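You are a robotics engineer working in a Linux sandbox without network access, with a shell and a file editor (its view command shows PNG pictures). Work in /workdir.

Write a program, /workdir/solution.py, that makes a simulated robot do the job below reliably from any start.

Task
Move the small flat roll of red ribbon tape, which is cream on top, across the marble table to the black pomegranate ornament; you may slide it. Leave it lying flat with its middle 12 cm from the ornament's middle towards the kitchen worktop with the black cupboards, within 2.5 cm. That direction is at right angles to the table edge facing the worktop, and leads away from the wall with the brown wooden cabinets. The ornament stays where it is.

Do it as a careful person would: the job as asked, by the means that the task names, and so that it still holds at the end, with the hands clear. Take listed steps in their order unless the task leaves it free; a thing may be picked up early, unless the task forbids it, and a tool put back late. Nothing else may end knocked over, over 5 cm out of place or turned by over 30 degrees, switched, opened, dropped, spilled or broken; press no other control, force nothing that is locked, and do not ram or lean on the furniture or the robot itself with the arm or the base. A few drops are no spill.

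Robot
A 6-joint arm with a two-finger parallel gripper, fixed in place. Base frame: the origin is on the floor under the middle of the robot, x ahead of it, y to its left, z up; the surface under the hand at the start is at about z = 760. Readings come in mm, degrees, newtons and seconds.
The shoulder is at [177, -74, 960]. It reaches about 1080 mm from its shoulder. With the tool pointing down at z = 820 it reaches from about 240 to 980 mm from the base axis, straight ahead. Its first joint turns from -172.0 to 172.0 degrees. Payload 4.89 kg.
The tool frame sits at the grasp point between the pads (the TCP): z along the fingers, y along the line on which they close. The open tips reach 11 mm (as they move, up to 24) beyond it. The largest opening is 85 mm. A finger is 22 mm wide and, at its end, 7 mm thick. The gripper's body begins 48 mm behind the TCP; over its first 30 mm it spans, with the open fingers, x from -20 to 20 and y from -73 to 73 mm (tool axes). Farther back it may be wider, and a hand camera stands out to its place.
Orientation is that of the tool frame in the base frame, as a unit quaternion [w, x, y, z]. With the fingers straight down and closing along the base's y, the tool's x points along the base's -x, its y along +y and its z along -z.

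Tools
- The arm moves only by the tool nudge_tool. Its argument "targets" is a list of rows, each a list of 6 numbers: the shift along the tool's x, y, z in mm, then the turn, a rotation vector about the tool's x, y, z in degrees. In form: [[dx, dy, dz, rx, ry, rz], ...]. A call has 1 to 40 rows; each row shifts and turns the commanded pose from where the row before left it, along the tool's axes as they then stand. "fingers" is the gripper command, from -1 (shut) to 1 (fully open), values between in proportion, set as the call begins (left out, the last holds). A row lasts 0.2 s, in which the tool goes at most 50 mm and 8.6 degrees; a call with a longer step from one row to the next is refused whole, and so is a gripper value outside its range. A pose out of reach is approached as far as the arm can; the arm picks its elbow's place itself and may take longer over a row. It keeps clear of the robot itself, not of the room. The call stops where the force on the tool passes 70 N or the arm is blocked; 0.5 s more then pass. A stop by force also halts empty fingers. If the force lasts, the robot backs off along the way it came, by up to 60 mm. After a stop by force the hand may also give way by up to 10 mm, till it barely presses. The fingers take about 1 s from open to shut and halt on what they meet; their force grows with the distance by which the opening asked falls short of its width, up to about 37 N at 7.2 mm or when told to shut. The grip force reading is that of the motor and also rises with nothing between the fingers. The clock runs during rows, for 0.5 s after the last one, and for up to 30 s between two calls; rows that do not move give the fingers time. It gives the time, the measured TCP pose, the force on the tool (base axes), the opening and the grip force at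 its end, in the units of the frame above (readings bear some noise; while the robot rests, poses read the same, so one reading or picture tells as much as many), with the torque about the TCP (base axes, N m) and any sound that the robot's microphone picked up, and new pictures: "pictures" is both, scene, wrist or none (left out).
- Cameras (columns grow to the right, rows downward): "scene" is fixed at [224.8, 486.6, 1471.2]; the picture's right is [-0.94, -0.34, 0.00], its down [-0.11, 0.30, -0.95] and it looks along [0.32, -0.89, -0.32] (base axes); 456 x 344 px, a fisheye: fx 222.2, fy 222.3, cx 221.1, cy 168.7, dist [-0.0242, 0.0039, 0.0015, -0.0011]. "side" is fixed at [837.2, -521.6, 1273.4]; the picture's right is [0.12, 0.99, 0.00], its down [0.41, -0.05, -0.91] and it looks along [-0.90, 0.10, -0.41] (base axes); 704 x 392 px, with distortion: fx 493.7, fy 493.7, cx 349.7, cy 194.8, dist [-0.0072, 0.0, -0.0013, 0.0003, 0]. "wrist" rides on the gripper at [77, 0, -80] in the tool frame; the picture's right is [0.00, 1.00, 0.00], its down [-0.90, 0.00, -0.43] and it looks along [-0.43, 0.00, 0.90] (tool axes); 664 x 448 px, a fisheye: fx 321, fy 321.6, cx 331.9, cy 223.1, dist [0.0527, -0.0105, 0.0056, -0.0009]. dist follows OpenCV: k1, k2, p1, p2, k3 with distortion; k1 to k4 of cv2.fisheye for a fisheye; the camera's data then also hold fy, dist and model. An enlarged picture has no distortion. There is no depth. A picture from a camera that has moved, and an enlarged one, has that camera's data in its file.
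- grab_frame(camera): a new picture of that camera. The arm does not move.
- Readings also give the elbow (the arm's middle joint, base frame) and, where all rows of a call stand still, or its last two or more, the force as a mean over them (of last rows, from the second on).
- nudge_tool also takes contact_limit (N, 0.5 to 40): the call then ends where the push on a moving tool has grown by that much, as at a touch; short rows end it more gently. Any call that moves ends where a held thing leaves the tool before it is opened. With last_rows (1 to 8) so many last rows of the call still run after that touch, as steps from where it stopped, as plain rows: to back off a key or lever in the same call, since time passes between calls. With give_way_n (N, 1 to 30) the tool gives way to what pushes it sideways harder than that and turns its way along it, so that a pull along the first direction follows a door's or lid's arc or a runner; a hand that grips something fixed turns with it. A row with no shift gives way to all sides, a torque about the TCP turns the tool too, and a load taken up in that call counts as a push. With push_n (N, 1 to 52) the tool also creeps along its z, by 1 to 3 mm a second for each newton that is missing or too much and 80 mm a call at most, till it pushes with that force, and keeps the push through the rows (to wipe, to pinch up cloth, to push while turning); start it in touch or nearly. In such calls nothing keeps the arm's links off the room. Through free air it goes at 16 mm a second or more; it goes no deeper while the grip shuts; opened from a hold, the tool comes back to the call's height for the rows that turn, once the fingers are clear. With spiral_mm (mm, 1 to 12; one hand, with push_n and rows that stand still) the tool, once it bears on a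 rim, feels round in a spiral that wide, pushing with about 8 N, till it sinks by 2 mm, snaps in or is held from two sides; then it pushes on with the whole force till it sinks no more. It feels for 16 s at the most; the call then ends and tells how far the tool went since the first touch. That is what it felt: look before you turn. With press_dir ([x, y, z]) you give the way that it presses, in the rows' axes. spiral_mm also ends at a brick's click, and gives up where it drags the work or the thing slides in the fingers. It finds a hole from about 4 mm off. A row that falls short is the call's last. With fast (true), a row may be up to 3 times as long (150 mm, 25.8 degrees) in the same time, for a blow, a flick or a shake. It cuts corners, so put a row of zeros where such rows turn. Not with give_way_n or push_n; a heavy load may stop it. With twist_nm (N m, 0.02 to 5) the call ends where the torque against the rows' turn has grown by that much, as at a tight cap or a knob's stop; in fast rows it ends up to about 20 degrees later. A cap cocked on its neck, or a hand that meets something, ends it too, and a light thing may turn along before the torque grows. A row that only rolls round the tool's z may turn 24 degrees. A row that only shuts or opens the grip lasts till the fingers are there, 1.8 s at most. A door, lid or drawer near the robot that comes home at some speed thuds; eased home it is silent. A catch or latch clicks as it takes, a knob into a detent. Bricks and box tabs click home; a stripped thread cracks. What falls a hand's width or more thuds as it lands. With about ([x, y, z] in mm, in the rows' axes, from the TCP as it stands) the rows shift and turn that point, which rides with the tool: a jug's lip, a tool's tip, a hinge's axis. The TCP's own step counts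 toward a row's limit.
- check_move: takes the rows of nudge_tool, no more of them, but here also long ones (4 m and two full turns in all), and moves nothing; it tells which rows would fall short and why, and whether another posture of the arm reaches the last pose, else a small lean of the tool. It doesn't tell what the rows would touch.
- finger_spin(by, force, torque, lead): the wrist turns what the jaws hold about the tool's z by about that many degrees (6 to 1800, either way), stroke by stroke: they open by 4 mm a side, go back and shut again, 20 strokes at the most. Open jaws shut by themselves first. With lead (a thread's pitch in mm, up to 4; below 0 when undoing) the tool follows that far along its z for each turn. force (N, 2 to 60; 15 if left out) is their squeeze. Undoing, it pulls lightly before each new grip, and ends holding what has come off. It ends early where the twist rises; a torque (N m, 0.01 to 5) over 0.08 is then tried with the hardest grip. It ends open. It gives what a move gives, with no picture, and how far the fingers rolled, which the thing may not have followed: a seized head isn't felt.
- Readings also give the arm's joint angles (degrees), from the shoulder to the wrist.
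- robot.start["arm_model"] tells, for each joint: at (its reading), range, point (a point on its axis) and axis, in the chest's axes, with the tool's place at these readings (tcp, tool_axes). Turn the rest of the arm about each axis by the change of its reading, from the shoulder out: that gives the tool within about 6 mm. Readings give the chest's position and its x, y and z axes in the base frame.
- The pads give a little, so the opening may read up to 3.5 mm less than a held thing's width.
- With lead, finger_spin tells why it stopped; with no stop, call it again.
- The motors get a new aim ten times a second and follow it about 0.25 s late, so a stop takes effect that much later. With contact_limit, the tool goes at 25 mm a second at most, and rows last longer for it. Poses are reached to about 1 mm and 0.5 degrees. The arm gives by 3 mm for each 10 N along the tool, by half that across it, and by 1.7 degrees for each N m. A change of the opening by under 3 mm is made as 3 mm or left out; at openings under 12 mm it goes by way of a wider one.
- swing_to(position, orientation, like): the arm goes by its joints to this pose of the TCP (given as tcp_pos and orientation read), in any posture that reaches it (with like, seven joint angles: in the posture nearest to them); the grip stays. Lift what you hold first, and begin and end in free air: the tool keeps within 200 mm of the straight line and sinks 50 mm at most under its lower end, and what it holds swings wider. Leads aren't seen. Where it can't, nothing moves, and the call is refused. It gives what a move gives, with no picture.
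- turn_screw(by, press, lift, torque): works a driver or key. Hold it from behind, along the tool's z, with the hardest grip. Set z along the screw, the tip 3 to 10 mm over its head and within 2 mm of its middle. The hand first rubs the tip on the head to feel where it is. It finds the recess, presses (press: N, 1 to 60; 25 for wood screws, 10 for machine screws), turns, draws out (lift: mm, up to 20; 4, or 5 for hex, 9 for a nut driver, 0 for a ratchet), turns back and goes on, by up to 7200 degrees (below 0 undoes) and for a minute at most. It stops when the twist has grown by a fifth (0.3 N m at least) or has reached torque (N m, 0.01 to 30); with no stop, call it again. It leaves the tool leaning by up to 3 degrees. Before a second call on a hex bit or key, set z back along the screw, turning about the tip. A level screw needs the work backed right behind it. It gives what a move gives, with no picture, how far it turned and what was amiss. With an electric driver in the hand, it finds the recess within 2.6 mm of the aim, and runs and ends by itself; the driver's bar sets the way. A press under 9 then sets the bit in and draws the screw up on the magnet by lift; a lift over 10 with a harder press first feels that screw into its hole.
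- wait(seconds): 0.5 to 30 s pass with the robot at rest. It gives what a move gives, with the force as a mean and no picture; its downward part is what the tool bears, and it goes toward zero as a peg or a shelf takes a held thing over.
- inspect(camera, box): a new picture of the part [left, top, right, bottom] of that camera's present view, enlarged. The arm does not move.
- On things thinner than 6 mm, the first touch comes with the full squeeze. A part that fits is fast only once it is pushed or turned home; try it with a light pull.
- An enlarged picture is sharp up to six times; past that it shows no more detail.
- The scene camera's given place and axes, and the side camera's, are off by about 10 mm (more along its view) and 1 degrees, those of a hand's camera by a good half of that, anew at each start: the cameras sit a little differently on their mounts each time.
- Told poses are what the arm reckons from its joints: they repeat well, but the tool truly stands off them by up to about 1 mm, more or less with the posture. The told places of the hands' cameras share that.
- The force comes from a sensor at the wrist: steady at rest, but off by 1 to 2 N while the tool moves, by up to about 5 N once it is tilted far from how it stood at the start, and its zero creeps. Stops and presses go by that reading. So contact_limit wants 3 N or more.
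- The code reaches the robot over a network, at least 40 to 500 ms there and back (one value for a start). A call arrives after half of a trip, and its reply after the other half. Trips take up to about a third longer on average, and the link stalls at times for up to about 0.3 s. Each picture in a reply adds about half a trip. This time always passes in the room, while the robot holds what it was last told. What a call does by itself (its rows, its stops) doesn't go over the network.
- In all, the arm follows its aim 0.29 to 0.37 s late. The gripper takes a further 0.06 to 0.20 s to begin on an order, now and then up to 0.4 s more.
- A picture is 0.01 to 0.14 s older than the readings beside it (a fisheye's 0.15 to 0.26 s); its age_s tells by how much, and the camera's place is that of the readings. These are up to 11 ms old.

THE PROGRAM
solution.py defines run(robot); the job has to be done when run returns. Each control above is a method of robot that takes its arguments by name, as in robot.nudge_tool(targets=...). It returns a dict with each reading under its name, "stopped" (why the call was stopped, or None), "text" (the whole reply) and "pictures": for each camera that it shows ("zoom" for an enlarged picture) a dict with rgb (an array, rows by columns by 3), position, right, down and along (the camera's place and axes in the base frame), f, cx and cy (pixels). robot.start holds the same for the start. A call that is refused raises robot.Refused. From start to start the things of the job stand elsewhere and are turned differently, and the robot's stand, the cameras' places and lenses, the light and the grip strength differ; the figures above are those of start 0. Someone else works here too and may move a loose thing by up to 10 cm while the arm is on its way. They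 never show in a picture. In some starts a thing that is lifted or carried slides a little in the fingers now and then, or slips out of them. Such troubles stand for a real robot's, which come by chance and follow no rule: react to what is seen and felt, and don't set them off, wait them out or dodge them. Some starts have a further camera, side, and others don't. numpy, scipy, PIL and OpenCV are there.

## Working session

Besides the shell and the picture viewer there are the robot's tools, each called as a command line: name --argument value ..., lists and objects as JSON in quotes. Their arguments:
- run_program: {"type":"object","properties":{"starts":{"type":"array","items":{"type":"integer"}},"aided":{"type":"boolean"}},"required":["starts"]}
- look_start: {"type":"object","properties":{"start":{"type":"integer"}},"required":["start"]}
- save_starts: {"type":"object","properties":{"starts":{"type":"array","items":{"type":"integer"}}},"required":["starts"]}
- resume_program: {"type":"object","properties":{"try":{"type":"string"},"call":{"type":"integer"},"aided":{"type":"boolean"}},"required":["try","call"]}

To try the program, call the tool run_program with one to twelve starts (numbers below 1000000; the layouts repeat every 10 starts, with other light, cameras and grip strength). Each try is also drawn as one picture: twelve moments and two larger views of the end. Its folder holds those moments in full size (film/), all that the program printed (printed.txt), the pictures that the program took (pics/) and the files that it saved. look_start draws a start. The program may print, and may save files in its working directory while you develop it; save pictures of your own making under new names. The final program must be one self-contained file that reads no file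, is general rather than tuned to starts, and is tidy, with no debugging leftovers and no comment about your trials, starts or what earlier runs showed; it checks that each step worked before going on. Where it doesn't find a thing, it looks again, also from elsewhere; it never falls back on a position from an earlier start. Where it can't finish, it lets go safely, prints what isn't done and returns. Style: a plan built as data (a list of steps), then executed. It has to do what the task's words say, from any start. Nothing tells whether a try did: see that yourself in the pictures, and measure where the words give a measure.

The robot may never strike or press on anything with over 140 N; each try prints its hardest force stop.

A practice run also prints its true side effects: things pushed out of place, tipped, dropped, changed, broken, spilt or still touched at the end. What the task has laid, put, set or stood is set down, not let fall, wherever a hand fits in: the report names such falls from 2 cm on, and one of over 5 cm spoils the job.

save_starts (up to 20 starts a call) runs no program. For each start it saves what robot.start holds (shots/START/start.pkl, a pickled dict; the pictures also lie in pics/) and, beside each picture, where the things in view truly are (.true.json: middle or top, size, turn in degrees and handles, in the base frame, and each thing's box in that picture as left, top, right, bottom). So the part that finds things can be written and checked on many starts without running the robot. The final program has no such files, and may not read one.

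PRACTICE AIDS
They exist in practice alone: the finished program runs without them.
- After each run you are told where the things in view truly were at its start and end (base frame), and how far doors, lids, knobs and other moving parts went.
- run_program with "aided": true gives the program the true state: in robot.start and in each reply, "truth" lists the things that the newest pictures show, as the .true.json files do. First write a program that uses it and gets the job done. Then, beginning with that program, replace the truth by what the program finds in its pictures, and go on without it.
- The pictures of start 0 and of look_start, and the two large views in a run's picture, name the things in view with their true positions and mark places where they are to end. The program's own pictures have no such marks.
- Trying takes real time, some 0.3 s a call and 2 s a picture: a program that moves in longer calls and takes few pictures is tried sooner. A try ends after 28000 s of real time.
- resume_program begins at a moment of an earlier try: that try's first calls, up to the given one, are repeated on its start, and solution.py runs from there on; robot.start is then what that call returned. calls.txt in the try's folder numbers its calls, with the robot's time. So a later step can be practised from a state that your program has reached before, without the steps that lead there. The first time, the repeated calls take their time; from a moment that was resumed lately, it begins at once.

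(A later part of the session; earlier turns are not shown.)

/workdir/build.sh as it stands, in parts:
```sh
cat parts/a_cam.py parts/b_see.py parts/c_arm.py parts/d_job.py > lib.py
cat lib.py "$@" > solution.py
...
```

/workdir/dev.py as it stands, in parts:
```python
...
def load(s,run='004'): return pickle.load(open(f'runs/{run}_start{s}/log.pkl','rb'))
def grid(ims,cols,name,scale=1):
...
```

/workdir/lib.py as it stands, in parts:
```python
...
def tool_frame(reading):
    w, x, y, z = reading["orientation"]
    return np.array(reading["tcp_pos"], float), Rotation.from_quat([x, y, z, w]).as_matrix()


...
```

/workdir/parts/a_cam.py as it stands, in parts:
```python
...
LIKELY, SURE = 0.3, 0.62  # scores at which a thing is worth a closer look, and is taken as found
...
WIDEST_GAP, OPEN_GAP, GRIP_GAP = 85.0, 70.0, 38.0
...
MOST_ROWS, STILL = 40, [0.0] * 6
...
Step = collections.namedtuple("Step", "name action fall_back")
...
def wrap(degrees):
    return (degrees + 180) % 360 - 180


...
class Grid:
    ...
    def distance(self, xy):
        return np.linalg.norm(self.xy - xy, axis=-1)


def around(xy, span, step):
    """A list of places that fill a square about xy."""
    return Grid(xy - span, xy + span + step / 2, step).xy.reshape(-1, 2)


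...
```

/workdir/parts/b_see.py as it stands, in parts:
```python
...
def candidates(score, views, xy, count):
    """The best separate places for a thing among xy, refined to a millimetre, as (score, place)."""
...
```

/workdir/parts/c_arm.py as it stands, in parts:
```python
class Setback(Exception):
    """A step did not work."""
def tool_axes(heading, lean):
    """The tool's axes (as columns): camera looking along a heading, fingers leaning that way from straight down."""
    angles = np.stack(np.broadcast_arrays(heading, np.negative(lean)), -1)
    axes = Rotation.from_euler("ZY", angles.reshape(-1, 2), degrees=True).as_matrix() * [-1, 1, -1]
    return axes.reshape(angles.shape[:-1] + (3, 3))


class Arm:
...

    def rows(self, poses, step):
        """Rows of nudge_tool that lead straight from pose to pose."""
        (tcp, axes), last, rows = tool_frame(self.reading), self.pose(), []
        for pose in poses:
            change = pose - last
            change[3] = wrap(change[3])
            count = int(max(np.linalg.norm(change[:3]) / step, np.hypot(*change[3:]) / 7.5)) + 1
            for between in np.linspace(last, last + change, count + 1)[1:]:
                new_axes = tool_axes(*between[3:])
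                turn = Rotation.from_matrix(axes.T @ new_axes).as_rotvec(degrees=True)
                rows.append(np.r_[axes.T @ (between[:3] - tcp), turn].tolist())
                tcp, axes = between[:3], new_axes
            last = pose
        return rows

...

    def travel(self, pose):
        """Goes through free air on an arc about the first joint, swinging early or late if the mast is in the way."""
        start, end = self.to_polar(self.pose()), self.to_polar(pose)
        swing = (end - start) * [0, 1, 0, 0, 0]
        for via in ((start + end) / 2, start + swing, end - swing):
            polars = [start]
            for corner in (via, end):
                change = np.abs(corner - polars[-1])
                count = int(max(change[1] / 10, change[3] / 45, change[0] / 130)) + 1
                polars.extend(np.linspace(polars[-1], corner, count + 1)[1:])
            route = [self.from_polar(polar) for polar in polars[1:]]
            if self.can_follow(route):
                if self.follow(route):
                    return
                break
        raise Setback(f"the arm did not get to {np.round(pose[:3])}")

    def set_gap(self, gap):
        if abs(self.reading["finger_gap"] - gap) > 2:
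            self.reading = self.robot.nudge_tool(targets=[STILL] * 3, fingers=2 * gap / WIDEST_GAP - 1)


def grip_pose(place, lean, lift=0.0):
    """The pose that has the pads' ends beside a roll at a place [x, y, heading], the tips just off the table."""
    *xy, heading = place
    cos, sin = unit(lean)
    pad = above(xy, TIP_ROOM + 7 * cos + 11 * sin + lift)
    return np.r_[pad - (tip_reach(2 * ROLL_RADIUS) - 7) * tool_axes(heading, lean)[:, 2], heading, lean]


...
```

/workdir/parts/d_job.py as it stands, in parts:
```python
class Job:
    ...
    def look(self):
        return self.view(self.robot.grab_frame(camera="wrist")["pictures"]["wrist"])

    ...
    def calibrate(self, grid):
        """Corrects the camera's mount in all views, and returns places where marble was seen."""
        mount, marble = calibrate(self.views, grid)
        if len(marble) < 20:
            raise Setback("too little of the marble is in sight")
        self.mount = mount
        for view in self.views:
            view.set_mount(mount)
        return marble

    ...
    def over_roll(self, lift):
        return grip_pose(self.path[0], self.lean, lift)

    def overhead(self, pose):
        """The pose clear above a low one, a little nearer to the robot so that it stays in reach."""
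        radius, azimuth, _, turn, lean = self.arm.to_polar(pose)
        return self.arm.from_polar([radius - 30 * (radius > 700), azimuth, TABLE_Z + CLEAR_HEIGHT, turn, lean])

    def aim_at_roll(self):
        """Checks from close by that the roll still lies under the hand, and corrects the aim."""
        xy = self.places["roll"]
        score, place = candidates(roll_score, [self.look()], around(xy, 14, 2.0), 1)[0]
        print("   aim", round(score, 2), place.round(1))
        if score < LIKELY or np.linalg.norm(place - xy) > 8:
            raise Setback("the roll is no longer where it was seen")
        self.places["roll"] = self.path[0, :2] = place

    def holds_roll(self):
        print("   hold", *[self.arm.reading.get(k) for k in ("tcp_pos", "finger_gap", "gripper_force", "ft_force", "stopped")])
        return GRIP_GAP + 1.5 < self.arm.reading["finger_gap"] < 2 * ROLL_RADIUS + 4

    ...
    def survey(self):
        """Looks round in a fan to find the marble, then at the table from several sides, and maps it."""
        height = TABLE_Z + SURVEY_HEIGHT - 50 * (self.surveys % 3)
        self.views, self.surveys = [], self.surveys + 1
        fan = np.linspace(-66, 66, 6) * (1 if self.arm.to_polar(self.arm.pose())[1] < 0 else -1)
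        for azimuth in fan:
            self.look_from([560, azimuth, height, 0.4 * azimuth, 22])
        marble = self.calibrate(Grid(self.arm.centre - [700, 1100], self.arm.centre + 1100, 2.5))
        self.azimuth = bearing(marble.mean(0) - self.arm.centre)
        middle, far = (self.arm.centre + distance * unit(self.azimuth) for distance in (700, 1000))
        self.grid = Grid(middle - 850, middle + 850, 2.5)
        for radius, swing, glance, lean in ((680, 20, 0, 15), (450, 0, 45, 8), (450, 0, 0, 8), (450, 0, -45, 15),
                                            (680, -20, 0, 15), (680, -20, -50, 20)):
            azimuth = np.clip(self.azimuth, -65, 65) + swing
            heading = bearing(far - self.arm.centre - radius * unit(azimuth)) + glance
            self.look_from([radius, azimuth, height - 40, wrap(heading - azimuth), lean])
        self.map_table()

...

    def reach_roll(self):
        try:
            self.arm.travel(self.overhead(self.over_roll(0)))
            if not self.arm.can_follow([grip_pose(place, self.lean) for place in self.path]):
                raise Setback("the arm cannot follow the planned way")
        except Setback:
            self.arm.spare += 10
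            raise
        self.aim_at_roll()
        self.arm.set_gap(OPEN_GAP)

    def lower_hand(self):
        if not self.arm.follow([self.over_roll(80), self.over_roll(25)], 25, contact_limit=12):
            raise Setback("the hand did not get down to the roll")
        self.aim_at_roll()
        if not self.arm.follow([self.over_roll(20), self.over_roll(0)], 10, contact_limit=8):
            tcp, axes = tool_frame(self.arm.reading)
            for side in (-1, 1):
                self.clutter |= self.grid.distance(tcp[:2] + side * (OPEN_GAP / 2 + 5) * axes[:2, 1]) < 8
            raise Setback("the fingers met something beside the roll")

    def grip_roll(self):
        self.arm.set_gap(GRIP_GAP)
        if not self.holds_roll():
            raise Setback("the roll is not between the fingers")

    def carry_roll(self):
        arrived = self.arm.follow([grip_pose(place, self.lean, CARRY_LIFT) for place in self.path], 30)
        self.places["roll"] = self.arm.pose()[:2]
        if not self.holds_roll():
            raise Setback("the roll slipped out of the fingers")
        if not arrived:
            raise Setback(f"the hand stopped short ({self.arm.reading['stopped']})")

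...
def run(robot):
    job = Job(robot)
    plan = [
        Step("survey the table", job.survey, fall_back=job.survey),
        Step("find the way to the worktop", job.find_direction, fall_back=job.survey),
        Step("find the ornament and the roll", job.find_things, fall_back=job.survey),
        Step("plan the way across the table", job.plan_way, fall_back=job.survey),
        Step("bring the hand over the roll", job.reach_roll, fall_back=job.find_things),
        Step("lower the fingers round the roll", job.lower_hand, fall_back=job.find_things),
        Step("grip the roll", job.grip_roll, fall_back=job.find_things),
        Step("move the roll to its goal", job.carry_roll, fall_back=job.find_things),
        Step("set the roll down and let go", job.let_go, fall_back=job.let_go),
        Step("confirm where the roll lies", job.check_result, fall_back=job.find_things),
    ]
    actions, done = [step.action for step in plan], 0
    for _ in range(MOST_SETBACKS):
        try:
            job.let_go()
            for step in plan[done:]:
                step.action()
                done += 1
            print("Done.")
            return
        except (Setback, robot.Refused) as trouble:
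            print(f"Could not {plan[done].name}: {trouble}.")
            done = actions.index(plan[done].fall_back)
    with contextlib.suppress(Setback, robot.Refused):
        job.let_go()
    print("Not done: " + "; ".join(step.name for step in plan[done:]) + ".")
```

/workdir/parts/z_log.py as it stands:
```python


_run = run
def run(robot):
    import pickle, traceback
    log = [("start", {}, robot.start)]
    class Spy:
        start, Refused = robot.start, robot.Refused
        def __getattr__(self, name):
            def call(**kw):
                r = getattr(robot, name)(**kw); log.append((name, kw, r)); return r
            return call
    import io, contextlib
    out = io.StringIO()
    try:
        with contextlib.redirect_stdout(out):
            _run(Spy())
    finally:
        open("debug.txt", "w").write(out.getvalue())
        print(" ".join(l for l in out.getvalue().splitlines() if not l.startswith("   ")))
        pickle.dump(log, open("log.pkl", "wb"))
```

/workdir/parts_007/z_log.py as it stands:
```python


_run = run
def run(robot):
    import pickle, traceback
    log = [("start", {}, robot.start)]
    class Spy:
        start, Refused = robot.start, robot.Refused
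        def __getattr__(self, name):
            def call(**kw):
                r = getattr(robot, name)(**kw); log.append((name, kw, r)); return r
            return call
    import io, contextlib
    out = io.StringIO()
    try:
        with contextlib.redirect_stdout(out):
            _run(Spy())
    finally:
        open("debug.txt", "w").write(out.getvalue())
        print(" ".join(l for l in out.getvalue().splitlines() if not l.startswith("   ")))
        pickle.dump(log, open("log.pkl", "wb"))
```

run_program --starts '[20,21,22,23,24,25,26,27,28,29]'

```text
start 20: the program ran to its end; ended at 126 s after 79 calls; force stops 0; side effects: none; picture: runs/008_start20/film.png
truly, at the start (base frame, mm): ribbon reel middle [291.0, -395.0, 768.0], turned 46.0 degrees; marble table top [164.0, -967.0, 760.0], turned 45.0 degrees; pomegranate half middle [456.0, -746.0, 780.0], turned 45.0 degrees; pomegranate half middle [375.0, -792.0, 780.0], turned 45.0 degrees; pomegranate ornament middle [98.0, -776.0, 798.0], turned 45.0 degrees
truly, at the end (base frame, mm): ribbon reel middle [184.0, -692.0, 768.0], turned 46.0 degrees; marble table top [164.0, -967.0, 760.0], turned 45.0 degrees; pomegranate ornament middle [98.0, -776.0, 798.0], turned 45.0 degrees
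truly, parts that move: pomegranate press lever turns from 0 (shut) to 115 (open) degrees: -0 at the start, -0 to -0 on the way, -0 at the end; pomegranate press ram slides from 0 (shut) to 55 (open) mm: 0 at the start, 0 to 0 on the way, 0 at the end
The roll lies flat, 2 mm from its goal. Done.

start 21: the program ran to its end; ended at 139 s after 79 calls; force stops 0; side effects: none; picture: runs/008_start21/film.png
truly, at the start (base frame, mm): ribbon reel middle [322.0, -397.0, 768.0], turned 52.0 degrees
truly, at the end (base frame, mm): ribbon reel middle [137.0, -766.0, 768.0], turned 51.0 degrees; marble table top [129.0, -1073.0, 760.0], turned 45.0 degrees; pomegranate ornament middle [52.0, -850.0, 798.0], turned 45.0 degrees
truly, parts that move: pomegranate press lever turns from 0 (shut) to 115 (open) degrees: -0 at the start, -0 to -0 on the way, -0 at the end; pomegranate press ram slides from 0 (shut) to 55 (open) mm: 0 at the start, 0 to 0 on the way, 0 at the end
The roll lies flat, 1 mm from its goal. Done.

start 22: the program ran to its end; ended at 114 s after 79 calls; force stops 0; side effects: none; picture: runs/008_start22/film.png
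truly, at the start (base frame, mm): ribbon reel middle [375.0, -595.0, 768.0], turned 72.0 degrees; marble table top [200.0, -1073.0, 760.0], turned 45.0 degrees
truly, at the end (base frame, mm): ribbon reel middle [67.0, -972.0, 768.0], turned 44.0 degrees; marble table top [200.0, -1073.0, 760.0], turned 45.0 degrees
truly, parts that move: pomegranate press lever turns from 0 (shut) to 115 (open) degrees: -0 at the start, -0 to -0 on the way, -0 at the end; nut cracker lever turns from 0 (shut) to 75 (open) degrees: -0 at the start, -0 to -0 on the way, -0 at the end
The roll lies flat, 1 mm from its goal. Done.

start 23: the program ran to its end; ended at 151 s after 98 calls; force stops 0; side effects: none; picture: runs/008_start23/film.png
truly, at the start (base frame, mm): ribbon reel middle [329.0, -632.0, 768.0], turned -102.0 degrees; marble table top [164.0, -1038.0, 760.0], turned 45.0 degrees; pomegranate ornament middle [-31.0, -891.0, 798.0], turned 45.0 degrees
truly, at the end (base frame, mm): ribbon reel middle [53.0, -807.0, 768.0], turned -104.0 degrees; marble table top [164.0, -1038.0, 760.0], turned 45.0 degrees; pomegranate ornament middle [-31.0, -891.0, 798.0], turned 45.0 degrees; pomegranate half middle [375.0, -863.0, 780.0], turned 45.0 degrees
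truly, parts that move: pomegranate press ram slides from 0 (shut) to 55 (open) mm: 0 at the start, 0 to 0 on the way, 0 at the end
Could not lower the fingers round the roll: the roll is no longer where it was seen. The roll lies flat, 2 mm from its goal. Done.

start 24: the program ran to its end; ended at 157 s after 98 calls; force stops 0; side effects: none; picture: runs/008_start24/film.png
truly, at the start (base frame, mm): ribbon reel middle [288.0, -700.0, 768.0], turned 112.0 degrees; marble table top [129.0, -1002.0, 760.0], turned 45.0 degrees; pomegranate ornament middle [-22.0, -986.0, 798.0], turned 45.0 degrees
truly, at the end (base frame, mm): ribbon reel middle [61.0, -905.0, 768.0], turned 105.0 degrees; marble table top [129.0, -1002.0, 760.0], turned 45.0 degrees
truly, parts that move: pomegranate press ram slides from 0 (shut) to 55 (open) mm: 0 at the start, 0 to 0 on the way, 0 at the end; nut cracker lever turns from 0 (shut) to 75 (open) degrees: -0 at the start, -0 to -0 on the way, -0 at the end
Could not lower the fingers round the roll: the roll is no longer where it was seen. The roll lies flat, 1 mm from its goal. Done.

start 25: the program ran to its end; ended at 183 s after 123 calls; force stops 0; side effects: none; picture: runs/008_start25/film.png
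truly, at the start (base frame, mm): ribbon reel middle [615.0, 297.0, 768.0], turned -48.0 degrees; marble table top [950.0, -217.0, 760.0], turned 90.0 degrees
truly, at the end (base frame, mm): ribbon reel middle [903.0, -427.0, 768.0], turned 125.0 degrees; marble table top [950.0, -217.0, 760.0], turned 90.0 degrees; rose middle [789.0, -684.0, 986.0], turned 98.0 degrees; rose middle [713.0, -701.0, 985.0], turned 128.0 degrees
truly, parts that move: nut cracker lever turns from 0 (shut) to 75 (open) degrees: -0 at the start, -0 to -0 on the way, -0 at the end; coffee mill crank turns from 0 (shut) to 360 (open) degrees: 0 at the start, 0 to 0 on the way, 0 at the end
Could not lower the fingers round the roll: the roll is no longer where it was seen. Could not move the roll to its goal: the hand stopped short (None). The roll lies flat, 4 mm from its goal. Done.

start 26: the program ran to its end; ended at 126 s after 79 calls; force stops 0; side effects: none; picture: runs/008_start26/film.png
truly, at the start (base frame, mm): ribbon reel middle [203.0, -844.0, 768.0], turned 121.0 degrees; marble table top [235.0, -1038.0, 760.0], turned 45.0 degrees; pomegranate ornament middle [83.0, -861.0, 798.0], turned 45.0 degrees
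truly, at the end (base frame, mm): ribbon reel middle [169.0, -776.0, 768.0], turned 121.0 degrees; marble table top [235.0, -1038.0, 760.0], turned 45.0 degrees; pomegranate ornament middle [83.0, -861.0, 798.0], turned 45.0 degrees
truly, parts that move: pomegranate press lever turns from 0 (shut) to 115 (open) degrees: -0 at the start, -0 to -0 on the way, -0 at the end; nut cracker lever turns from 0 (shut) to 75 (open) degrees: -0 at the start, -0 to -0 on the way, -0 at the end
The roll lies flat, 2 mm from its goal. Done.

start 27: the program ran to its end; ended at 151 s after 99 calls; force stops 0; side effects: none; picture: runs/008_start27/film.png
truly, at the start (base frame, mm): ribbon reel middle [341.0, -777.0, 768.0], turned 148.0 degrees; marble table top [164.0, -1038.0, 760.0], turned 45.0 degrees; pomegranate ornament middle [14.0, -864.0, 798.0], turned 45.0 degrees
truly, at the end (base frame, mm): ribbon reel middle [100.0, -780.0, 768.0], turned 118.0 degrees; marble table top [164.0, -1038.0, 760.0], turned 45.0 degrees; pomegranate ornament middle [14.0, -864.0, 798.0], turned 45.0 degrees
truly, parts that move: pomegranate press lever turns from 0 (shut) to 115 (open) degrees: -0 at the start, -0 to -0 on the way, -0 at the end; pomegranate press ram slides from 0 (shut) to 55 (open) mm: 0 at the start, 0 to 0 on the way, 0 at the end; nut cracker lever turns from 0 (shut) to 75 (open) degrees: -0 at the start, -0 to -0 on the way, -0 at the end
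Could not survey the table: the arm did not get to [ 551. -470. 1140.]. The roll lies flat, 2 mm from its goal. Done.

start 28: the program ran to its end; ended at 112 s after 79 calls; force stops 0; side effects: none; picture: runs/008_start28/film.png
truly, at the start (base frame, mm): ribbon reel middle [330.0, -501.0, 768.0], turned 128.0 degrees; marble table top [129.0, -1002.0, 760.0], turned 45.0 degrees; pomegranate ornament middle [82.0, -750.0, 798.0], turned 45.0 degrees; pomegranate half middle [421.0, -781.0, 780.0], turned 45.0 degrees; pomegranate half middle [339.0, -827.0, 780.0], turned 45.0 degrees; pressed pomegranate peel middle [474.0, -856.0, 770.0], turned 45.0 degrees
truly, at the end (base frame, mm): ribbon reel middle [168.0, -664.0, 768.0], turned 128.0 degrees; marble table top [129.0, -1002.0, 760.0], turned 45.0 degrees; pomegranate ornament middle [82.0, -750.0, 798.0], turned 45.0 degrees
truly, parts that move: pomegranate press lever turns from 0 (shut) to 115 (open) degrees: -0 at the start, -0 to -0 on the way, -0 at the end; pomegranate press ram slides from 0 (shut) to 55 (open) mm: 0 at the start, 0 to 0 on the way, 0 at the end
The roll lies flat, 2 mm from its goal. Done.

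start 29: the program ran to its end; ended at 159 s after 80 calls; force stops 0; side effects: none; picture: runs/008_start29/film.png
truly, at the start (base frame, mm): ribbon reel middle [282.0, -325.0, 768.0], turned -76.0 degrees; marble table top [200.0, -1002.0, 760.0], turned 45.0 degrees
truly, at the end (base frame, mm): ribbon reel middle [294.0, -874.0, 768.0], turned 179.0 degrees; marble table top [200.0, -1002.0, 760.0], turned 45.0 degrees
truly, parts that move: pomegranate press lever turns from 0 (shut) to 115 (open) degrees: -0 at the start, -0 to -0 on the way, -0 at the end; pomegranate press ram slides from 0 (shut) to 55 (open) mm: 0 at the start, 0 to 0 on the way, 0 at the end
The roll lies flat, 1 mm from its goal. Done.
```

```bash
cd /workdir && cat > rep.py <<'E'
import sys,glob,re,numpy as np
for f in sorted([f for a in sys.argv[1:] for f in glob.glob(f'runs/{a}_start*')],key=lambda f:int(f.split('start')[1])):
    s=int(f.split('start')[1]); D=open(f+'/debug.txt').read().replace('np.float64','').replace('np.float32','').splitlines()
    sc={n:' '.join(('' if l.split()[2]!='12' else '>')+l.split()[3] for l in D if l.startswith('   spot '+n)).replace(' >','>') for n in ('roll','ornament')}
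    ld={n:[[x[0] for x in eval(l[l.index('['):])][:2] for l in D if l.startswith('   leads '+n)] for n in ('roll','ornament')}
    ed=[eval(l[8:l.rindex(']')+1]) for l in D if l.startswith('   edge')]
    room=[sorted(map(float,l[l.index('[')+1:-1].split()))[-2:] for l in D if l.startswith('   room')]
    print(s,'cal',[l.split()[2] for l in D if l.startswith('   calib')],'edge',[(e[0][0],[int(x[2]) for x in e]) for e in ed],'room',room,'R',ld['roll'],sc['roll'],'O',ld['ornament'],sc['ornament'],'aim',' '.join(l.split()[1] for l in D if l.startswith('   aim')),'lean',' '.join(l.split()[1] for l in D if l.startswith('   path')))
E
python rep.py 008; tail -32 runs/008_start25/debug.txt; python - <<'E'
import pickle
for s in (25,27):
    L=pickle.load(open(f'/workdir/runs/008_start{s}/log.pkl','rb'))
    for i,(n,kw,r) in enumerate(L):
        t=r['text']
        if (n=='check_move' and 'fall short' in t) or (n=='nudge_tool' and ('reach' in t or 'short' in t)): print(s,i,n,len(kw['targets']),t[:900],'\n')
E
```

```text
20 cal ['45', '767'] edge [(45.0, [710, 417, 45, 172])] room [[0.12, 1.34]] R [[0.63, 0.37]] 0.94>0.97 0.78>0.84 O [[0.53, 0.41]] 0.74>0.87 0.81>0.91 aim 0.45 0.86 lean 0
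21 cal ['41', '995'] edge [(45.0, [767, 735, 27, 50])] room [[0.2, 1.32]] R [[0.63, 0.35]] 0.96>0.98 0.96>0.96 O [[0.66, 0.27]] 0.78>0.87 0.78>0.89 aim 0.38 0.82 lean 0
22 cal ['52', '1097'] edge [(45.5, [435, 927, 27, 37])] room [[0.18, 1.34]] R [[0.7, 0.35]] 0.89>0.91 0.96>0.97 O [[0.53, 0.32]] 0.76>0.87 0.8>0.9 aim 0.82 0.9 lean 18
23 cal ['42', '1019'] edge [(45.0, [1147, 612, 25, 87])] room [[0.17, 1.34]] R [[0.72, 0.35]] 0.84>0.87 0.89>0.87 0.95>0.97 O [[0.68, 0.28]] 0.76>0.87 0.76>0.87 0.84>0.91 aim 0.43 0.0 0.43 0.8 lean 0 0
24 cal ['37', '511'] edge [(45.0, [902, 935, 12, 297])] room [[0.15, 1.33]] R [[0.74, 0.33]] 0.88>0.89 0.93>0.95 0.97>0.97 O [[0.55, 0.25]] 0.69>0.76 0.7>0.78 0.72>0.78 aim 0.7 0.0 0.39 0.81 lean 0 0
25 cal ['136', '1615'] edge [(0.2, [47, 697, 855, 157])] room [[0.13, 1.35]] R [[0.87, 0.29]] 0.98>0.98 0.98>0.98 0.94>0.94 0.93>0.94 O [[0.52, 0.4]] 0.79>0.84 0.82>0.84 0.79>0.84 0.77>0.81 aim 0.92 0.0 0.58 0.93 0.91 0.94 lean 25 10 18
26 cal ['51', '766'] edge [(45.0, [1170, 892, 25, 35])] room [[0.15, 1.35]] R [[0.7, 0.35]] 0.9>0.91 0.92>0.93 O [[0.63, 0.32]] 0.75>0.85 0.79>0.87 aim 0.49 0.77 lean 0
27 cal ['49', '38', '717'] edge [(45.0, [1225, 517, 25, 40])] room [[0.14, 1.34]] R [[0.75, 0.36]] 0.89>0.88 0.88>0.87 O [[0.56, 0.29]] 0.73>0.88 0.76>0.87 aim 0.77 0.86 lean 10
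28 cal ['40', '893'] edge [(45.0, [635, 557, 57, 187])] room [[0.17, 1.34]] R [[0.69, 0.35]] 0.9>0.92 0.92>0.93 O [[0.54, 0.26]] 0.7>0.85 0.83>0.89 aim 0.43 0.81 lean 0
29 cal ['47', '1111'] edge [(45.0, [1170, 700, 27, 75])] room [[0.14, 1.39]] R [[0.73, 0.39]] 0.96>0.96 0.93>0.93 O [[0.67, 0.3]] 0.83>0.86 0.8>0.87 aim 0.91 0.95 lean 25
   aim 0.0 [600.4 284.6]
Could not lower the fingers round the roll: the roll is no longer where it was seen.
   hold [614.1, 292.7, 812.2] 70.3 0.2 [0.3, -0.3, 0.3] None
   spot ornament 130.0 0.82 [ 903.2 -547.4]
   spot ornament 12 0.84 [ 903.6 -547.4]
   spot roll 130.0 0.98 [672.1 338.6]
   spot roll 12 0.98 [672.3 338.8]
   path 10 [672. 339. 165.] [ 903. -427.  -30.] 41
   aim 0.58 [670.3 335.6]
   aim 0.93 [669.6 334.8]
   hold [672.7, 334.3, 785.4] 42.9 19.1 [-0.1, 0.4, 0.9] None
   hold [896.8, -426.1, 794.7] 41.9 19.2 [-0.6, 0.1, -1.0] None
Could not move the roll to its goal: the hand stopped short (None).
   hold [896.8, -426.1, 794.7] 41.9 19.2 [-0.6, 0.1, -1.0] None
   down [897.5, -426.6, 793.4] [-0.6, -0.2, -0.5] stopped in row 3: the force on the tool changed by as much as was asked; the commanded pose now lies on the row's line, as far along as the tool got
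   spot ornament 130.0 0.79 [ 902.1 -546.8]
   spot ornament 12 0.84 [ 903.3 -547.4]
   spot roll 130.0 0.94 [ 909.4 -429.4]
   spot roll 12 0.94 [ 909.9 -429.2]
   path 18 [ 910. -429.  330.] [ 903. -427.  330.] 2
   aim 0.91 [ 908.2 -429.9]
   aim 0.94 [ 908.1 -429.8]
   hold [903.7, -427.1, 785.7] 43.2 20.1 [-0.8, 0.3, -1.2] None
   hold [899.3, -425.1, 792.5] 43.2 19.4 [-0.5, 0.3, -1.7] None
   hold [899.3, -425.1, 792.5] 43.2 19.4 [-0.5, 0.3, -1.7] None
   down [900.2, -425.3, 785.9] [-0.5, 0.3, -1.0] None
   spot roll 130.0 0.93 [ 905.8 -427. ]
   spot roll 12 0.94 [ 906.5 -427.1]
   spot ornament 130.0 0.77 [ 901.7 -547.1]
   spot ornament 12 0.81 [ 903.  -547.5]
The roll lies flat, 4 mm from its goal.
Done.
```

View /workdir/runs/008_start25/film.png

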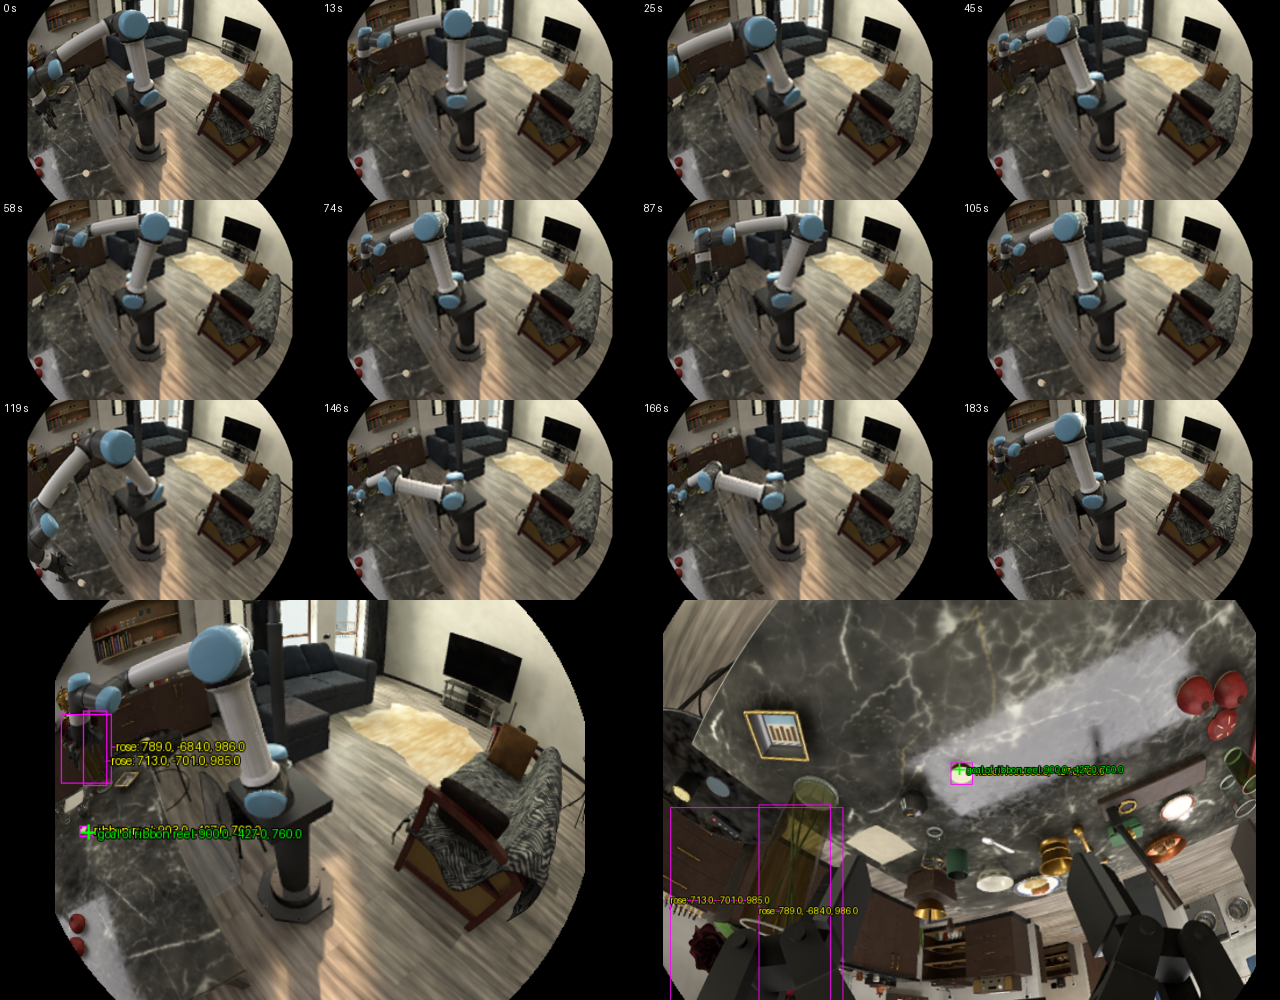

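```bash
cd /workdir && python - <<'E'
import pickle,numpy as np,glob
from scipy.spatial.transform import Rotation as R
import lib
for f in sorted(glob.glob('runs/008_start*')):
    L=pickle.load(open(f+'/log.pkl','rb')); last=L[0][2]
    for i,(n,kw,r) in enumerate(L):
        if n=='nudge_tool':
            p,A=lib.tool_frame(last)
            for row in kw['targets']: p=p+A@row[:3]; A=A@R.from_rotvec(row[3:],degrees=True).as_matrix()
            q,B=lib.tool_frame(r); a=np.degrees(R.from_matrix(A.T@B).magnitude())
            if np.linalg.norm(p-q)>2.5 or a>1.2: print(f[5:],i,len(kw['targets']),p.round(),(q-p).round(1),round(a,1),r['stopped'],r['ft_force'],round(r['time']-last['time'],1))
            last=r
L=pickle.load(open('runs/008_start27/log.pkl','rb'))
for i in range(19,24): print(i,L[i][0],L[i][2]['text'][:700],'\n')
E
grep -v hold runs/008_start29/debug.txt; cut -c1-110 runs/008_start29/calls.txt | tail -32
```

```text
008_start20 20 37 [ 570. -449. 1140.] [ 2.4  0.2 -1.9] 0.2 None [0.3, -0.3, 0.7] 9.7
008_start21 20 37 [ 543. -478. 1140.] [3.3 0.9 1.2] 0.5 None [-0.1, 1.1, -0.9] 9.9
008_start22 20 37 [ 552. -470. 1140.] [3.  0.4 3.3] 0.5 None [0.0, -0.6, -0.4] 9.6
008_start23 20 37 [ 541. -481. 1140.] [ 0.5 -0.4  3.3] 0.2 None [0.5, 0.0, 0.6] 9.6
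008_start25 87 40 [769. -95. 792.] [-2.   0.2  2.3] 0.4 None [-0.5, 0.2, -1.1] 9.4
008_start25 89 5 [ 897. -426.  785.] [ 0.7 -0.5  8.8] 0.2 stopped in row 3: the force on the tool changed by as much as was asked; the commanded pose now lies on the row's line, as far along as the tool got [-0.6, -0.2, -0.5] 1.2
008_start27 20 37 [ 551. -470. 1140.] [ 2.7  0.1 -4.6] 0.4 None [-0.7, 0.2, 0.2] 9.9
008_start29 20 37 [ 548. -473. 1140.] [4.6 1.3 0.5] 0.3 None [0.6, -0.4, 0.5] 10.5
008_start29 68 40 [ 293. -862.  793.] [-2.1  1.1  1.1] 0.3 None [-0.6, -0.9, 0.4] 9.1
19 check_move every row is in reach 

20 nudge_tool time: 30.3
tcp_pos: [554.2, -470.0, 1135.4]
orientation: [0.084, 0.739, 0.662, -0.096]
ft_force: [-0.7, 0.2, 0.2]
torque: [-0.03, -0.1, 0.04]
finger_gap: 85.1
gripper_force: 0.0
joint angles: [-51.1, 19.7, 0.0, 71.6, 101.5, 100.5, 44.3]
elbow: [155.1, -107.1, 1360.1]
joints allow a turn about the tool's z of: [130.0, -220.0]
chest position: [0.0, -0.2, 960.0]
chest axes: [[1.0, -0.0001, 0.0], [0.0001, 1.0, 0.0], [0.0, 0.0, 1.0]] 

21 check_move every row is in reach 

22 nudge_tool time: 33.1
tcp_pos: [288.1, -511.2, 1129.7]
orientation: [0.134, 0.709, 0.678, -0.14]
ft_force: [-0.6, -0.3, 0.2]
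torque: [0.05, -0.09, 0.06]
finger_gap: 85.1
gripper_force: 0.1
joint angles: [-77.3, -2.5, 0.0, 102.5, 121.5, 95.7, 14.1]
elbow: [62.9, 20.1, 1385.0]
joints allow a turn about the tool's z of: [160.0, -190.0]
chest position: [0.0, -0.2, 960.0]
chest axes: [[1.0, 0.0, 0.0], [0.0, 1.0, 0.0], [0.0, 0.0, 1.0]] 

23 grab_frame taken 

   calib 76 47 [ 3.2  7.9  5.9 -0.1 -0.2 -0.9]
   calib 1311 1111 [-4.9  5.8 -0.1  0.2 -0.5 -0.1]
   edge [[45.0, 105.0, 1170.0], [135.0, -362.8, 700.0], [225.0, 925.6, 27.5], [315.0, 1478.3, 75.0]] -64
   room [1.39 0.07 0.01 0.14]
   leads ornament [(np.float64(0.67), [211.0, -958.0]), (np.float64(0.3), [-341.0, -973.0]), (np.float64(0.26), [428.0, -1062.0]), (np.float64(0.26), [-272.0, -1051.0])]
   spot ornament 130.0 0.83 [ 211.7 -959.1]
   spot ornament 12 0.86 [ 211.9 -959.6]
   leads roll [(np.float64(0.73), [283.0, -323.0]), (np.float64(0.39), [559.0, -974.0]), (np.float64(0.25), [443.0, -1089.0]), (np.float64(0.23), [538.0, -996.0])]
   spot roll 130.0 0.96 [ 283.2 -325.2]
   spot roll 12 0.96 [ 283.  -325.4]
   path 25 [ 283. -325.   60.] [ 297. -875.  -45.] 29
   aim 0.91 [ 281.9 -323.3]
   aim 0.95 [ 281.6 -323.1]
   down [290.6, -870.0, 786.9] [-0.3, -1.7, 3.8] None
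   spot roll 130.0 0.93 [ 296.1 -873.3]
   spot roll 12 0.93 [ 296.2 -873.3]
   spot ornament 130.0 0.8 [ 211.5 -958.8]
   spot ornament 12 0.87 [ 211.9 -959.4]
The roll lies flat, 1 mm from its goal.
Done.
49 91.3 s check_move
50 96.6 s nudge_tool
51 97.0 s grab_frame
52 97.6 s inspect
53 98.4 s inspect
54 104.0 s check_move
55 108.1 s nudge_tool
56 108.5 s grab_frame
57 109.1 s inspect
58 109.8 s inspect
59 111.3 s check_move
60 118.6 s nudge_tool
61 119.0 s check_move
62 119.5 s grab_frame
63 121.8 s nudge_tool
64 127.4 s nudge_tool
65 127.8 s grab_frame
66 130.3 s nudge_tool
67 133.2 s nudge_tool
68 142.3 s nudge_tool
69 143.8 s nudge_tool
70 145.7 s nudge_tool
71 147.8 s nudge_tool
72 150.3 s nudge_tool
73 152.3 s nudge_tool
74 152.8 s check_move
75 155.7 s nudge_tool
76 156.2 s grab_frame
77 156.8 s inspect
78 157.5 s inspect
79 158.2 s inspect
80 159.0 s inspect
```

```bash
cd /workdir && python - <<'E'
import pickle,glob,collections,re
C=collections.Counter()
for f in glob.glob('runs/00[5678]_start*/log.pkl'):
    for e in pickle.load(open(f,'rb')):
        if e[0]=='check_move': C[re.sub(r'-?\d+\.?\d*','N',e[-1]['text'])[:260]+str(list(e[-1]))]+=1
for k,v in C.items(): print(v,k)
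E
grep -h -i "short\|in reach" runs/00[2-6]*/printed.txt | cut -c1-220 | sed 's/[0-9.-]\+/N/g' | sort | uniq -c | sort -rn | head -8; du -sh runs; df -h . | tail -1
```

```text
287 every row is in reach['stopped', 'text', 'every row is in reach', 'truth', 'pictures']
233 every row is in reach['stopped', 'text', 'every row is in reach', 'pictures']
4 would fall short: row N, N, N, N, N, N (row N: the arm would meet the robot's body; short by N mm and N degrees; another posture of the arm reaches the last pose)['stopped', 'text', 'would fall short', 'truth', 'pictures']
      2 {'stopped': None, 'text': 'would fall short: row N (row N: joint N at its end (N is at the shoulder); short by N mm and N degrees; no clear posture reaches the last pose from here)', 'would fall short': 'row N (row
      2 {'stopped': None, 'text': 'every row is in reach', 'every row is in reach': '', 'truth': [{'name': 'ribbon reel', 'centre': [N, N, N], 'size': [N, N, N], 'yaw': N, 'tilt': N, 'foot_top_z': [N
      1 out of reach, approached as far as the arm can: row N (row N: the arm would meet the robot's body; short by N mm and N degrees)
1.5G	runs
/dev/vda        252G  2.9G   79G   4% /
```

```bash
cd /workdir && python - <<'E'
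p='parts/c_arm.py'; s=open(p).read()
a=s.index("    def rows(self"); b=s.index("    def travel(self")
s=s[:a]+'''    def rows(self, poses):
        """Rows of nudge_tool, one for each pose, starting from where the tool is."""
        (tcp, axes), rows = tool_frame(self.reading), []
        for pose in poses:
            new_axes = tool_axes(*pose[3:])
            turn = Rotation.from_matrix(axes.T @ new_axes).as_rotvec(degrees=True)
            rows.append(np.r_[axes.T @ (pose[:3] - tcp), turn].tolist())
            tcp, axes = pose[:3], new_axes
        return rows

    def can_follow(self, poses):
        """Asks the robot whether it can pass through these poses."""
        sample = poses[::-(len(poses) // MOST_ROWS + 1)][::-1]
        return "fall short" not in self.robot.check_move(targets=self.rows(sample))["text"]

    def follow(self, poses, step, tolerance=5.0, **options):
        """Moves straight from pose to pose, step mm a row; tells whether the tool arrived without being stopped."""
        track = [self.pose()]
        for pose in poses:
            change = pose - track[-1]
            change[3] = wrap(change[3])
            count = int(max(np.linalg.norm(change[:3]), 6 * np.hypot(*change[3:])) / step) + 1
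            track.extend(np.linspace(track[-1], track[-1] + change, count + 1)[1:])
        for part in np.array_split(track[1:], len(track) // (MOST_ROWS - 2) + 1):
            self.reading = self.robot.nudge_tool(targets=self.rows(part) + [STILL] * 2, **options)
            if self.reading["stopped"] or "out of reach" in self.reading["text"]:
                return False
        miss = self.pose() - poses[-1]
        return np.linalg.norm(miss[:3]) < tolerance and np.abs(wrap(miss[3:])).max() < 3

'''+s[b:]
s=s.replace("if self.follow(route):","if self.follow(route, 40, tolerance=15):")
open(p,'w').write(s)
p='parts/d_job.py'; s=open(p).read()
a=s.index("    def aim_at_roll"); b=s.index("    def holds_roll")
s=s[:a]+s[b:]
a=s.index("    def reach_roll"); b=s.index("    def grip_roll")
s=s[:a]+'''    def reach_roll(self):
        try:
            self.arm.travel(self.overhead(self.over_roll(0)))
            if not self.arm.can_follow([grip_pose(place, self.lean) for place in self.path]):
                raise Setback("the arm cannot follow the planned way")
        except Setback:
            self.arm.spare = min(self.arm.spare + 10, 45)
            raise
        self.arm.set_gap(OPEN_GAP)
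        if not self.arm.follow([self.over_roll(80), self.over_roll(25)], 25, contact_limit=12):
            raise Setback("the hand did not get down to the roll")

    def aim_at_roll(self):
        """Checks from close by that the roll still lies under the hand, and corrects the aim."""
        xy = self.places["roll"]
        score, place = candidates(roll_score, [self.look()], around(xy, 14, 2.0), 1)[0]
        print("   aim", round(score, 2), place.round(1))
        if score < LIKELY or np.linalg.norm(place - xy) > 8:
            raise Setback("the roll is no longer where it was seen")
        self.places["roll"] = self.path[0, :2] = place

    def lower_fingers(self):
        if not self.arm.follow([self.over_roll(20), self.over_roll(0)], 10, contact_limit=8):
            tcp, axes = tool_frame(self.arm.reading)
            for side in (-1, 1):
                self.clutter |= self.grid.distance(tcp[:2] + side * (OPEN_GAP / 2 + 5) * axes[:2, 1]) < 8
            raise Setback("the fingers met something beside the roll")

'''+s[b:]
s=s.replace('''        Step("lower the fingers round the roll", job.lower_hand, fall_back=job.find_things),
''','''        Step("aim at the roll", job.aim_at_roll, fall_back=job.find_things),
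        Step("lower the fingers round the roll", job.lower_fingers, fall_back=job.find_things),
''')
s=s.replace("for place in self.path], 30)","for place in self.path], 20, tolerance=10)")
s=s.replace("np.linspace(-66, 66, 6)","np.linspace(-66, 66, 7)").replace("len(marble) < 20","len(marble) < 12")
open(p,'w').write(s)
E
sh build.sh parts/z_log.py
```

```text
(no output)
```

run_program --starts '[30,31,32,33,34,35,36,37,38,39,45,47]'

```text
start 30: the program ran to its end; ended at 176 s after 99 calls; force stops 0; side effects: none; picture: runs/009_start30/film.png
truly, at the start (base frame, mm): ribbon reel middle [291.0, -395.0, 768.0], turned 46.0 degrees; marble table top [164.0, -967.0, 760.0], turned 45.0 degrees; pomegranate ornament middle [98.0, -776.0, 798.0], turned 45.0 degrees
truly, at the end (base frame, mm): ribbon reel middle [183.0, -691.0, 768.0], turned 22.0 degrees; marble table top [164.0, -967.0, 760.0], turned 45.0 degrees; pomegranate ornament middle [98.0, -776.0, 798.0], turned 45.0 degrees
truly, parts that move: pomegranate press lever turns from 0 (shut) to 115 (open) degrees: -0 at the start, -0 to -0 on the way, -0 at the end; pomegranate press ram slides from 0 (shut) to 55 (open) mm: 0 at the start, 0 to 0 on the way, 0 at the end
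Could not aim at the roll: the roll is no longer where it was seen. The roll lies flat, 0 mm from its goal. Done.

start 31: the program ran to its end; ended at 148 s after 82 calls; force stops 0; side effects: none; picture: runs/009_start31/film.png
truly, at the start (base frame, mm): ribbon reel middle [322.0, -397.0, 768.0], turned 52.0 degrees; marble table top [129.0, -1073.0, 760.0], turned 45.0 degrees
truly, at the end (base frame, mm): ribbon reel middle [137.0, -769.0, 768.0], turned -97.0 degrees; marble table top [129.0, -1073.0, 760.0], turned 45.0 degrees; pomegranate ornament middle [52.0, -850.0, 798.0], turned 45.0 degrees
truly, parts that move: pomegranate press lever turns from 0 (shut) to 115 (open) degrees: -0 at the start, -0 to -0 on the way, -0 at the end; pomegranate press ram slides from 0 (shut) to 55 (open) mm: 0 at the start, 0 to 0 on the way, 0 at the end
The roll lies flat, 3 mm from its goal. Done.

start 32: the program ran to its end; ended at 162 s after 100 calls; force stops 0; side effects: none; picture: runs/009_start32/film.png
truly, at the start (base frame, mm): ribbon reel middle [375.0, -595.0, 768.0], turned 72.0 degrees; marble table top [200.0, -1073.0, 760.0], turned 45.0 degrees; pomegranate ornament middle [-16.0, -1056.0, 798.0], turned 45.0 degrees
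truly, at the end (base frame, mm): ribbon reel middle [69.0, -974.0, 768.0], turned 58.0 degrees; marble table top [200.0, -1073.0, 760.0], turned 45.0 degrees
truly, parts that move: pomegranate press lever turns from 0 (shut) to 115 (open) degrees: -0 at the start, -0 to -0 on the way, -0 at the end; nut cracker lever turns from 0 (shut) to 75 (open) degrees: -0 at the start, -0 to -0 on the way, -0 at the end
Could not aim at the roll: the roll is no longer where it was seen. The roll lies flat, 2 mm from its goal. Done.

start 33: the program ran to its end; ended at 171 s after 99 calls; force stops 0; side effects: none; picture: runs/009_start33/film.png
truly, at the start (base frame, mm): ribbon reel middle [329.0, -631.0, 768.0], turned -102.0 degrees; marble table top [164.0, -1038.0, 760.0], turned 45.0 degrees
truly, at the end (base frame, mm): ribbon reel middle [52.0, -806.0, 768.0], turned -110.0 degrees; marble table top [164.0, -1038.0, 760.0], turned 45.0 degrees; pomegranate ornament middle [-31.0, -891.0, 798.0], turned 45.0 degrees; pomegranate half middle [375.0, -863.0, 780.0], turned 45.0 degrees
truly, parts that move: pomegranate press lever turns from 0 (shut) to 115 (open) degrees: -0 at the start, -0 to -0 on the way, -0 at the end; pomegranate press ram slides from 0 (shut) to 55 (open) mm: 0 at the start, 0 to 0 on the way, 0 at the end
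Could not aim at the roll: the roll is no longer where it was seen. The roll lies flat, 3 mm from its goal. Done.

start 34: the program ran to its end; ended at 170 s after 83 calls; force stops 0; side effects: none; picture: runs/009_start34/film.png
truly, at the start (base frame, mm): ribbon reel middle [288.0, -700.0, 768.0], turned 112.0 degrees; marble table top [129.0, -1002.0, 760.0], turned 45.0 degrees; rose middle [-381.0, -1177.0, 985.0], turned 83.0 degrees
truly, at the end (base frame, mm): ribbon reel middle [63.0, -905.0, 768.0], turned 113.0 degrees; marble table top [129.0, -1002.0, 760.0], turned 45.0 degrees
truly, parts that move: pomegranate press lever turns from 0 (shut) to 115 (open) degrees: -0 at the start, -0 to -0 on the way, -0 at the end; pomegranate press ram slides from 0 (shut) to 55 (open) mm: 0 at the start, 0 to 0 on the way, 0 at the end; nut cracker lever turns from 0 (shut) to 75 (open) degrees: -0 at the start, -0 to -0 on the way, -0 at the end
The roll lies flat, 2 mm from its goal. Done.

start 35: the program ran to its end; ended at 192 s after 100 calls; force stops 0; side effects: none; picture: runs/009_start35/film.png
truly, at the start (base frame, mm): ribbon reel middle [615.0, 297.0, 768.0], turned -48.0 degrees; marble table top [950.0, -218.0, 760.0], turned 90.0 degrees
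truly, at the end (base frame, mm): ribbon reel middle [901.0, -426.0, 768.0], turned -95.0 degrees; marble table top [950.0, -218.0, 760.0], turned 90.0 degrees; rose middle [789.0, -685.0, 986.0], turned 98.0 degrees; rose middle [713.0, -702.0, 985.0], turned 128.0 degrees
truly, parts that move: nut cracker lever turns from 0 (shut) to 75 (open) degrees: -0 at the start, -0 to -0 on the way, -0 at the end
Could not aim at the roll: the roll is no longer where it was seen. The roll lies flat, 1 mm from its goal. Done.

start 36: the program ran to its end; ended at 134 s after 81 calls; force stops 0; side effects: none; picture: runs/009_start36/film.png
truly, at the start (base frame, mm): ribbon reel middle [204.0, -844.0, 768.0], turned 121.0 degrees; marble table top [235.0, -1038.0, 760.0], turned 45.0 degrees
truly, at the end (base frame, mm): ribbon reel middle [169.0, -776.0, 768.0], turned 122.0 degrees; marble table top [235.0, -1038.0, 760.0], turned 45.0 degrees; pomegranate ornament middle [83.0, -861.0, 798.0], turned 45.0 degrees
truly, parts that move: pomegranate press lever turns from 0 (shut) to 115 (open) degrees: -0 at the start, -0 to -0 on the way, -0 at the end; nut cracker lever turns from 0 (shut) to 75 (open) degrees: -0 at the start, -0 to -0 on the way, -0 at the end
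The roll lies flat, 2 mm from its goal. Done.

start 37: the program ran to its end; ended at 134 s after 81 calls; force stops 0; side effects: none; picture: runs/009_start37/film.png
truly, at the start (base frame, mm): ribbon reel middle [341.0, -777.0, 768.0], turned 148.0 degrees; marble table top [164.0, -1038.0, 760.0], turned 45.0 degrees; pomegranate ornament middle [14.0, -864.0, 798.0], turned 45.0 degrees; pomegranate half middle [375.0, -863.0, 780.0], turned 45.0 degrees
truly, at the end (base frame, mm): ribbon reel middle [99.0, -783.0, 768.0], turned 117.0 degrees; marble table top [164.0, -1038.0, 760.0], turned 45.0 degrees; pomegranate ornament middle [14.0, -864.0, 798.0], turned 45.0 degrees
truly, parts that move: pomegranate press lever turns from 0 (shut) to 115 (open) degrees: -0 at the start, -0 to -0 on the way, -0 at the end; pomegranate press ram slides from 0 (shut) to 55 (open) mm: 0 at the start, 0 to 0 on the way, 0 at the end; nut cracker lever turns from 0 (shut) to 75 (open) degrees: -0 at the start, -0 to -0 on the way, -0 at the end
The roll lies flat, 4 mm from its goal. Done.

start 38: the program ran to its end; ended at 162 s after 101 calls; force stops 0; side effects: none; picture: runs/009_start38/film.png
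truly, at the start (base frame, mm): ribbon reel middle [329.0, -501.0, 768.0], turned 128.0 degrees; marble table top [129.0, -1002.0, 760.0], turned 45.0 degrees; rose middle [-381.0, -1177.0, 985.0], turned 83.0 degrees; rose middle [-315.0, -1219.0, 986.0], turned 53.0 degrees
truly, at the end (base frame, mm): ribbon reel middle [167.0, -666.0, 768.0], turned 127.0 degrees; marble table top [129.0, -1002.0, 760.0], turned 45.0 degrees; pomegranate ornament middle [82.0, -750.0, 798.0], turned 45.0 degrees
truly, parts that move: pomegranate press lever turns from 0 (shut) to 115 (open) degrees: -0 at the start, -0 to -0 on the way, -0 at the end; pomegranate press ram slides from 0 (shut) to 55 (open) mm: 0 at the start, 0 to 0 on the way, 0 at the end
Could not aim at the roll: the roll is no longer where it was seen. The roll lies flat, 1 mm from its goal. Done.

start 39: the program ran to its end; ended at 181 s after 101 calls; force stops 0; side effects: none; picture: runs/009_start39/film.png
truly, at the start (base frame, mm): ribbon reel middle [282.0, -325.0, 768.0], turned -76.0 degrees
truly, at the end (base frame, mm): ribbon reel middle [293.0, -876.0, 768.0], turned 46.0 degrees
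truly, parts that move: pomegranate press lever turns from 0 (shut) to 115 (open) degrees: -0 at the start, -0 to -0 on the way, -0 at the end; pomegranate press ram slides from 0 (shut) to 55 (open) mm: 0 at the start, 0 to 0 on the way, 0 at the end
Could not aim at the roll: the roll is no longer where it was seen. The roll lies flat, 1 mm from its goal. Done.

start 45: the program ran to its end; ended at 150 s after 82 calls; force stops 0; side effects: none; picture: runs/009_start45/film.png
truly, at the start (base frame, mm): ribbon reel middle [615.0, 297.0, 768.0], turned -48.0 degrees; marble table top [950.0, -218.0, 760.0], turned 90.0 degrees
truly, at the end (base frame, mm): ribbon reel middle [901.0, -426.0, 768.0], turned -93.0 degrees; marble table top [950.0, -218.0, 760.0], turned 90.0 degrees; rose middle [789.0, -685.0, 986.0], turned 98.0 degrees; rose middle [713.0, -702.0, 985.0], turned 128.0 degrees
truly, parts that move: nut cracker lever turns from 0 (shut) to 75 (open) degrees: -0 at the start, -0 to -0 on the way, -0 at the end
The roll lies flat, 2 mm from its goal. Done.

start 47: the program ran to its end; ended at 157 s after 99 calls; force stops 0; side effects: none; picture: runs/009_start47/film.png
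truly, at the start (base frame, mm): ribbon reel middle [341.0, -777.0, 768.0], turned 148.0 degrees; marble table top [164.0, -1038.0, 760.0], turned 45.0 degrees; pomegranate ornament middle [14.0, -864.0, 798.0], turned 45.0 degrees
truly, at the end (base frame, mm): ribbon reel middle [99.0, -780.0, 768.0], turned 149.0 degrees; marble table top [164.0, -1038.0, 760.0], turned 45.0 degrees; pomegranate ornament middle [14.0, -864.0, 798.0], turned 45.0 degrees
truly, parts that move: pomegranate press ram slides from 0 (shut) to 55 (open) mm: 0 at the start, 0 to 0 on the way, 0 at the end; pomegranate press lever turns from 0 (shut) to 115 (open) degrees: -0 at the start, -0 to -0 on the way, -0 at the end; nut cracker lever turns from 0 (shut) to 75 (open) degrees: -0 at the start, -0 to -0 on the way, -0 at the end
Could not aim at the roll: the roll is no longer where it was seen. The roll lies flat, 1 mm from its goal. Done.
```

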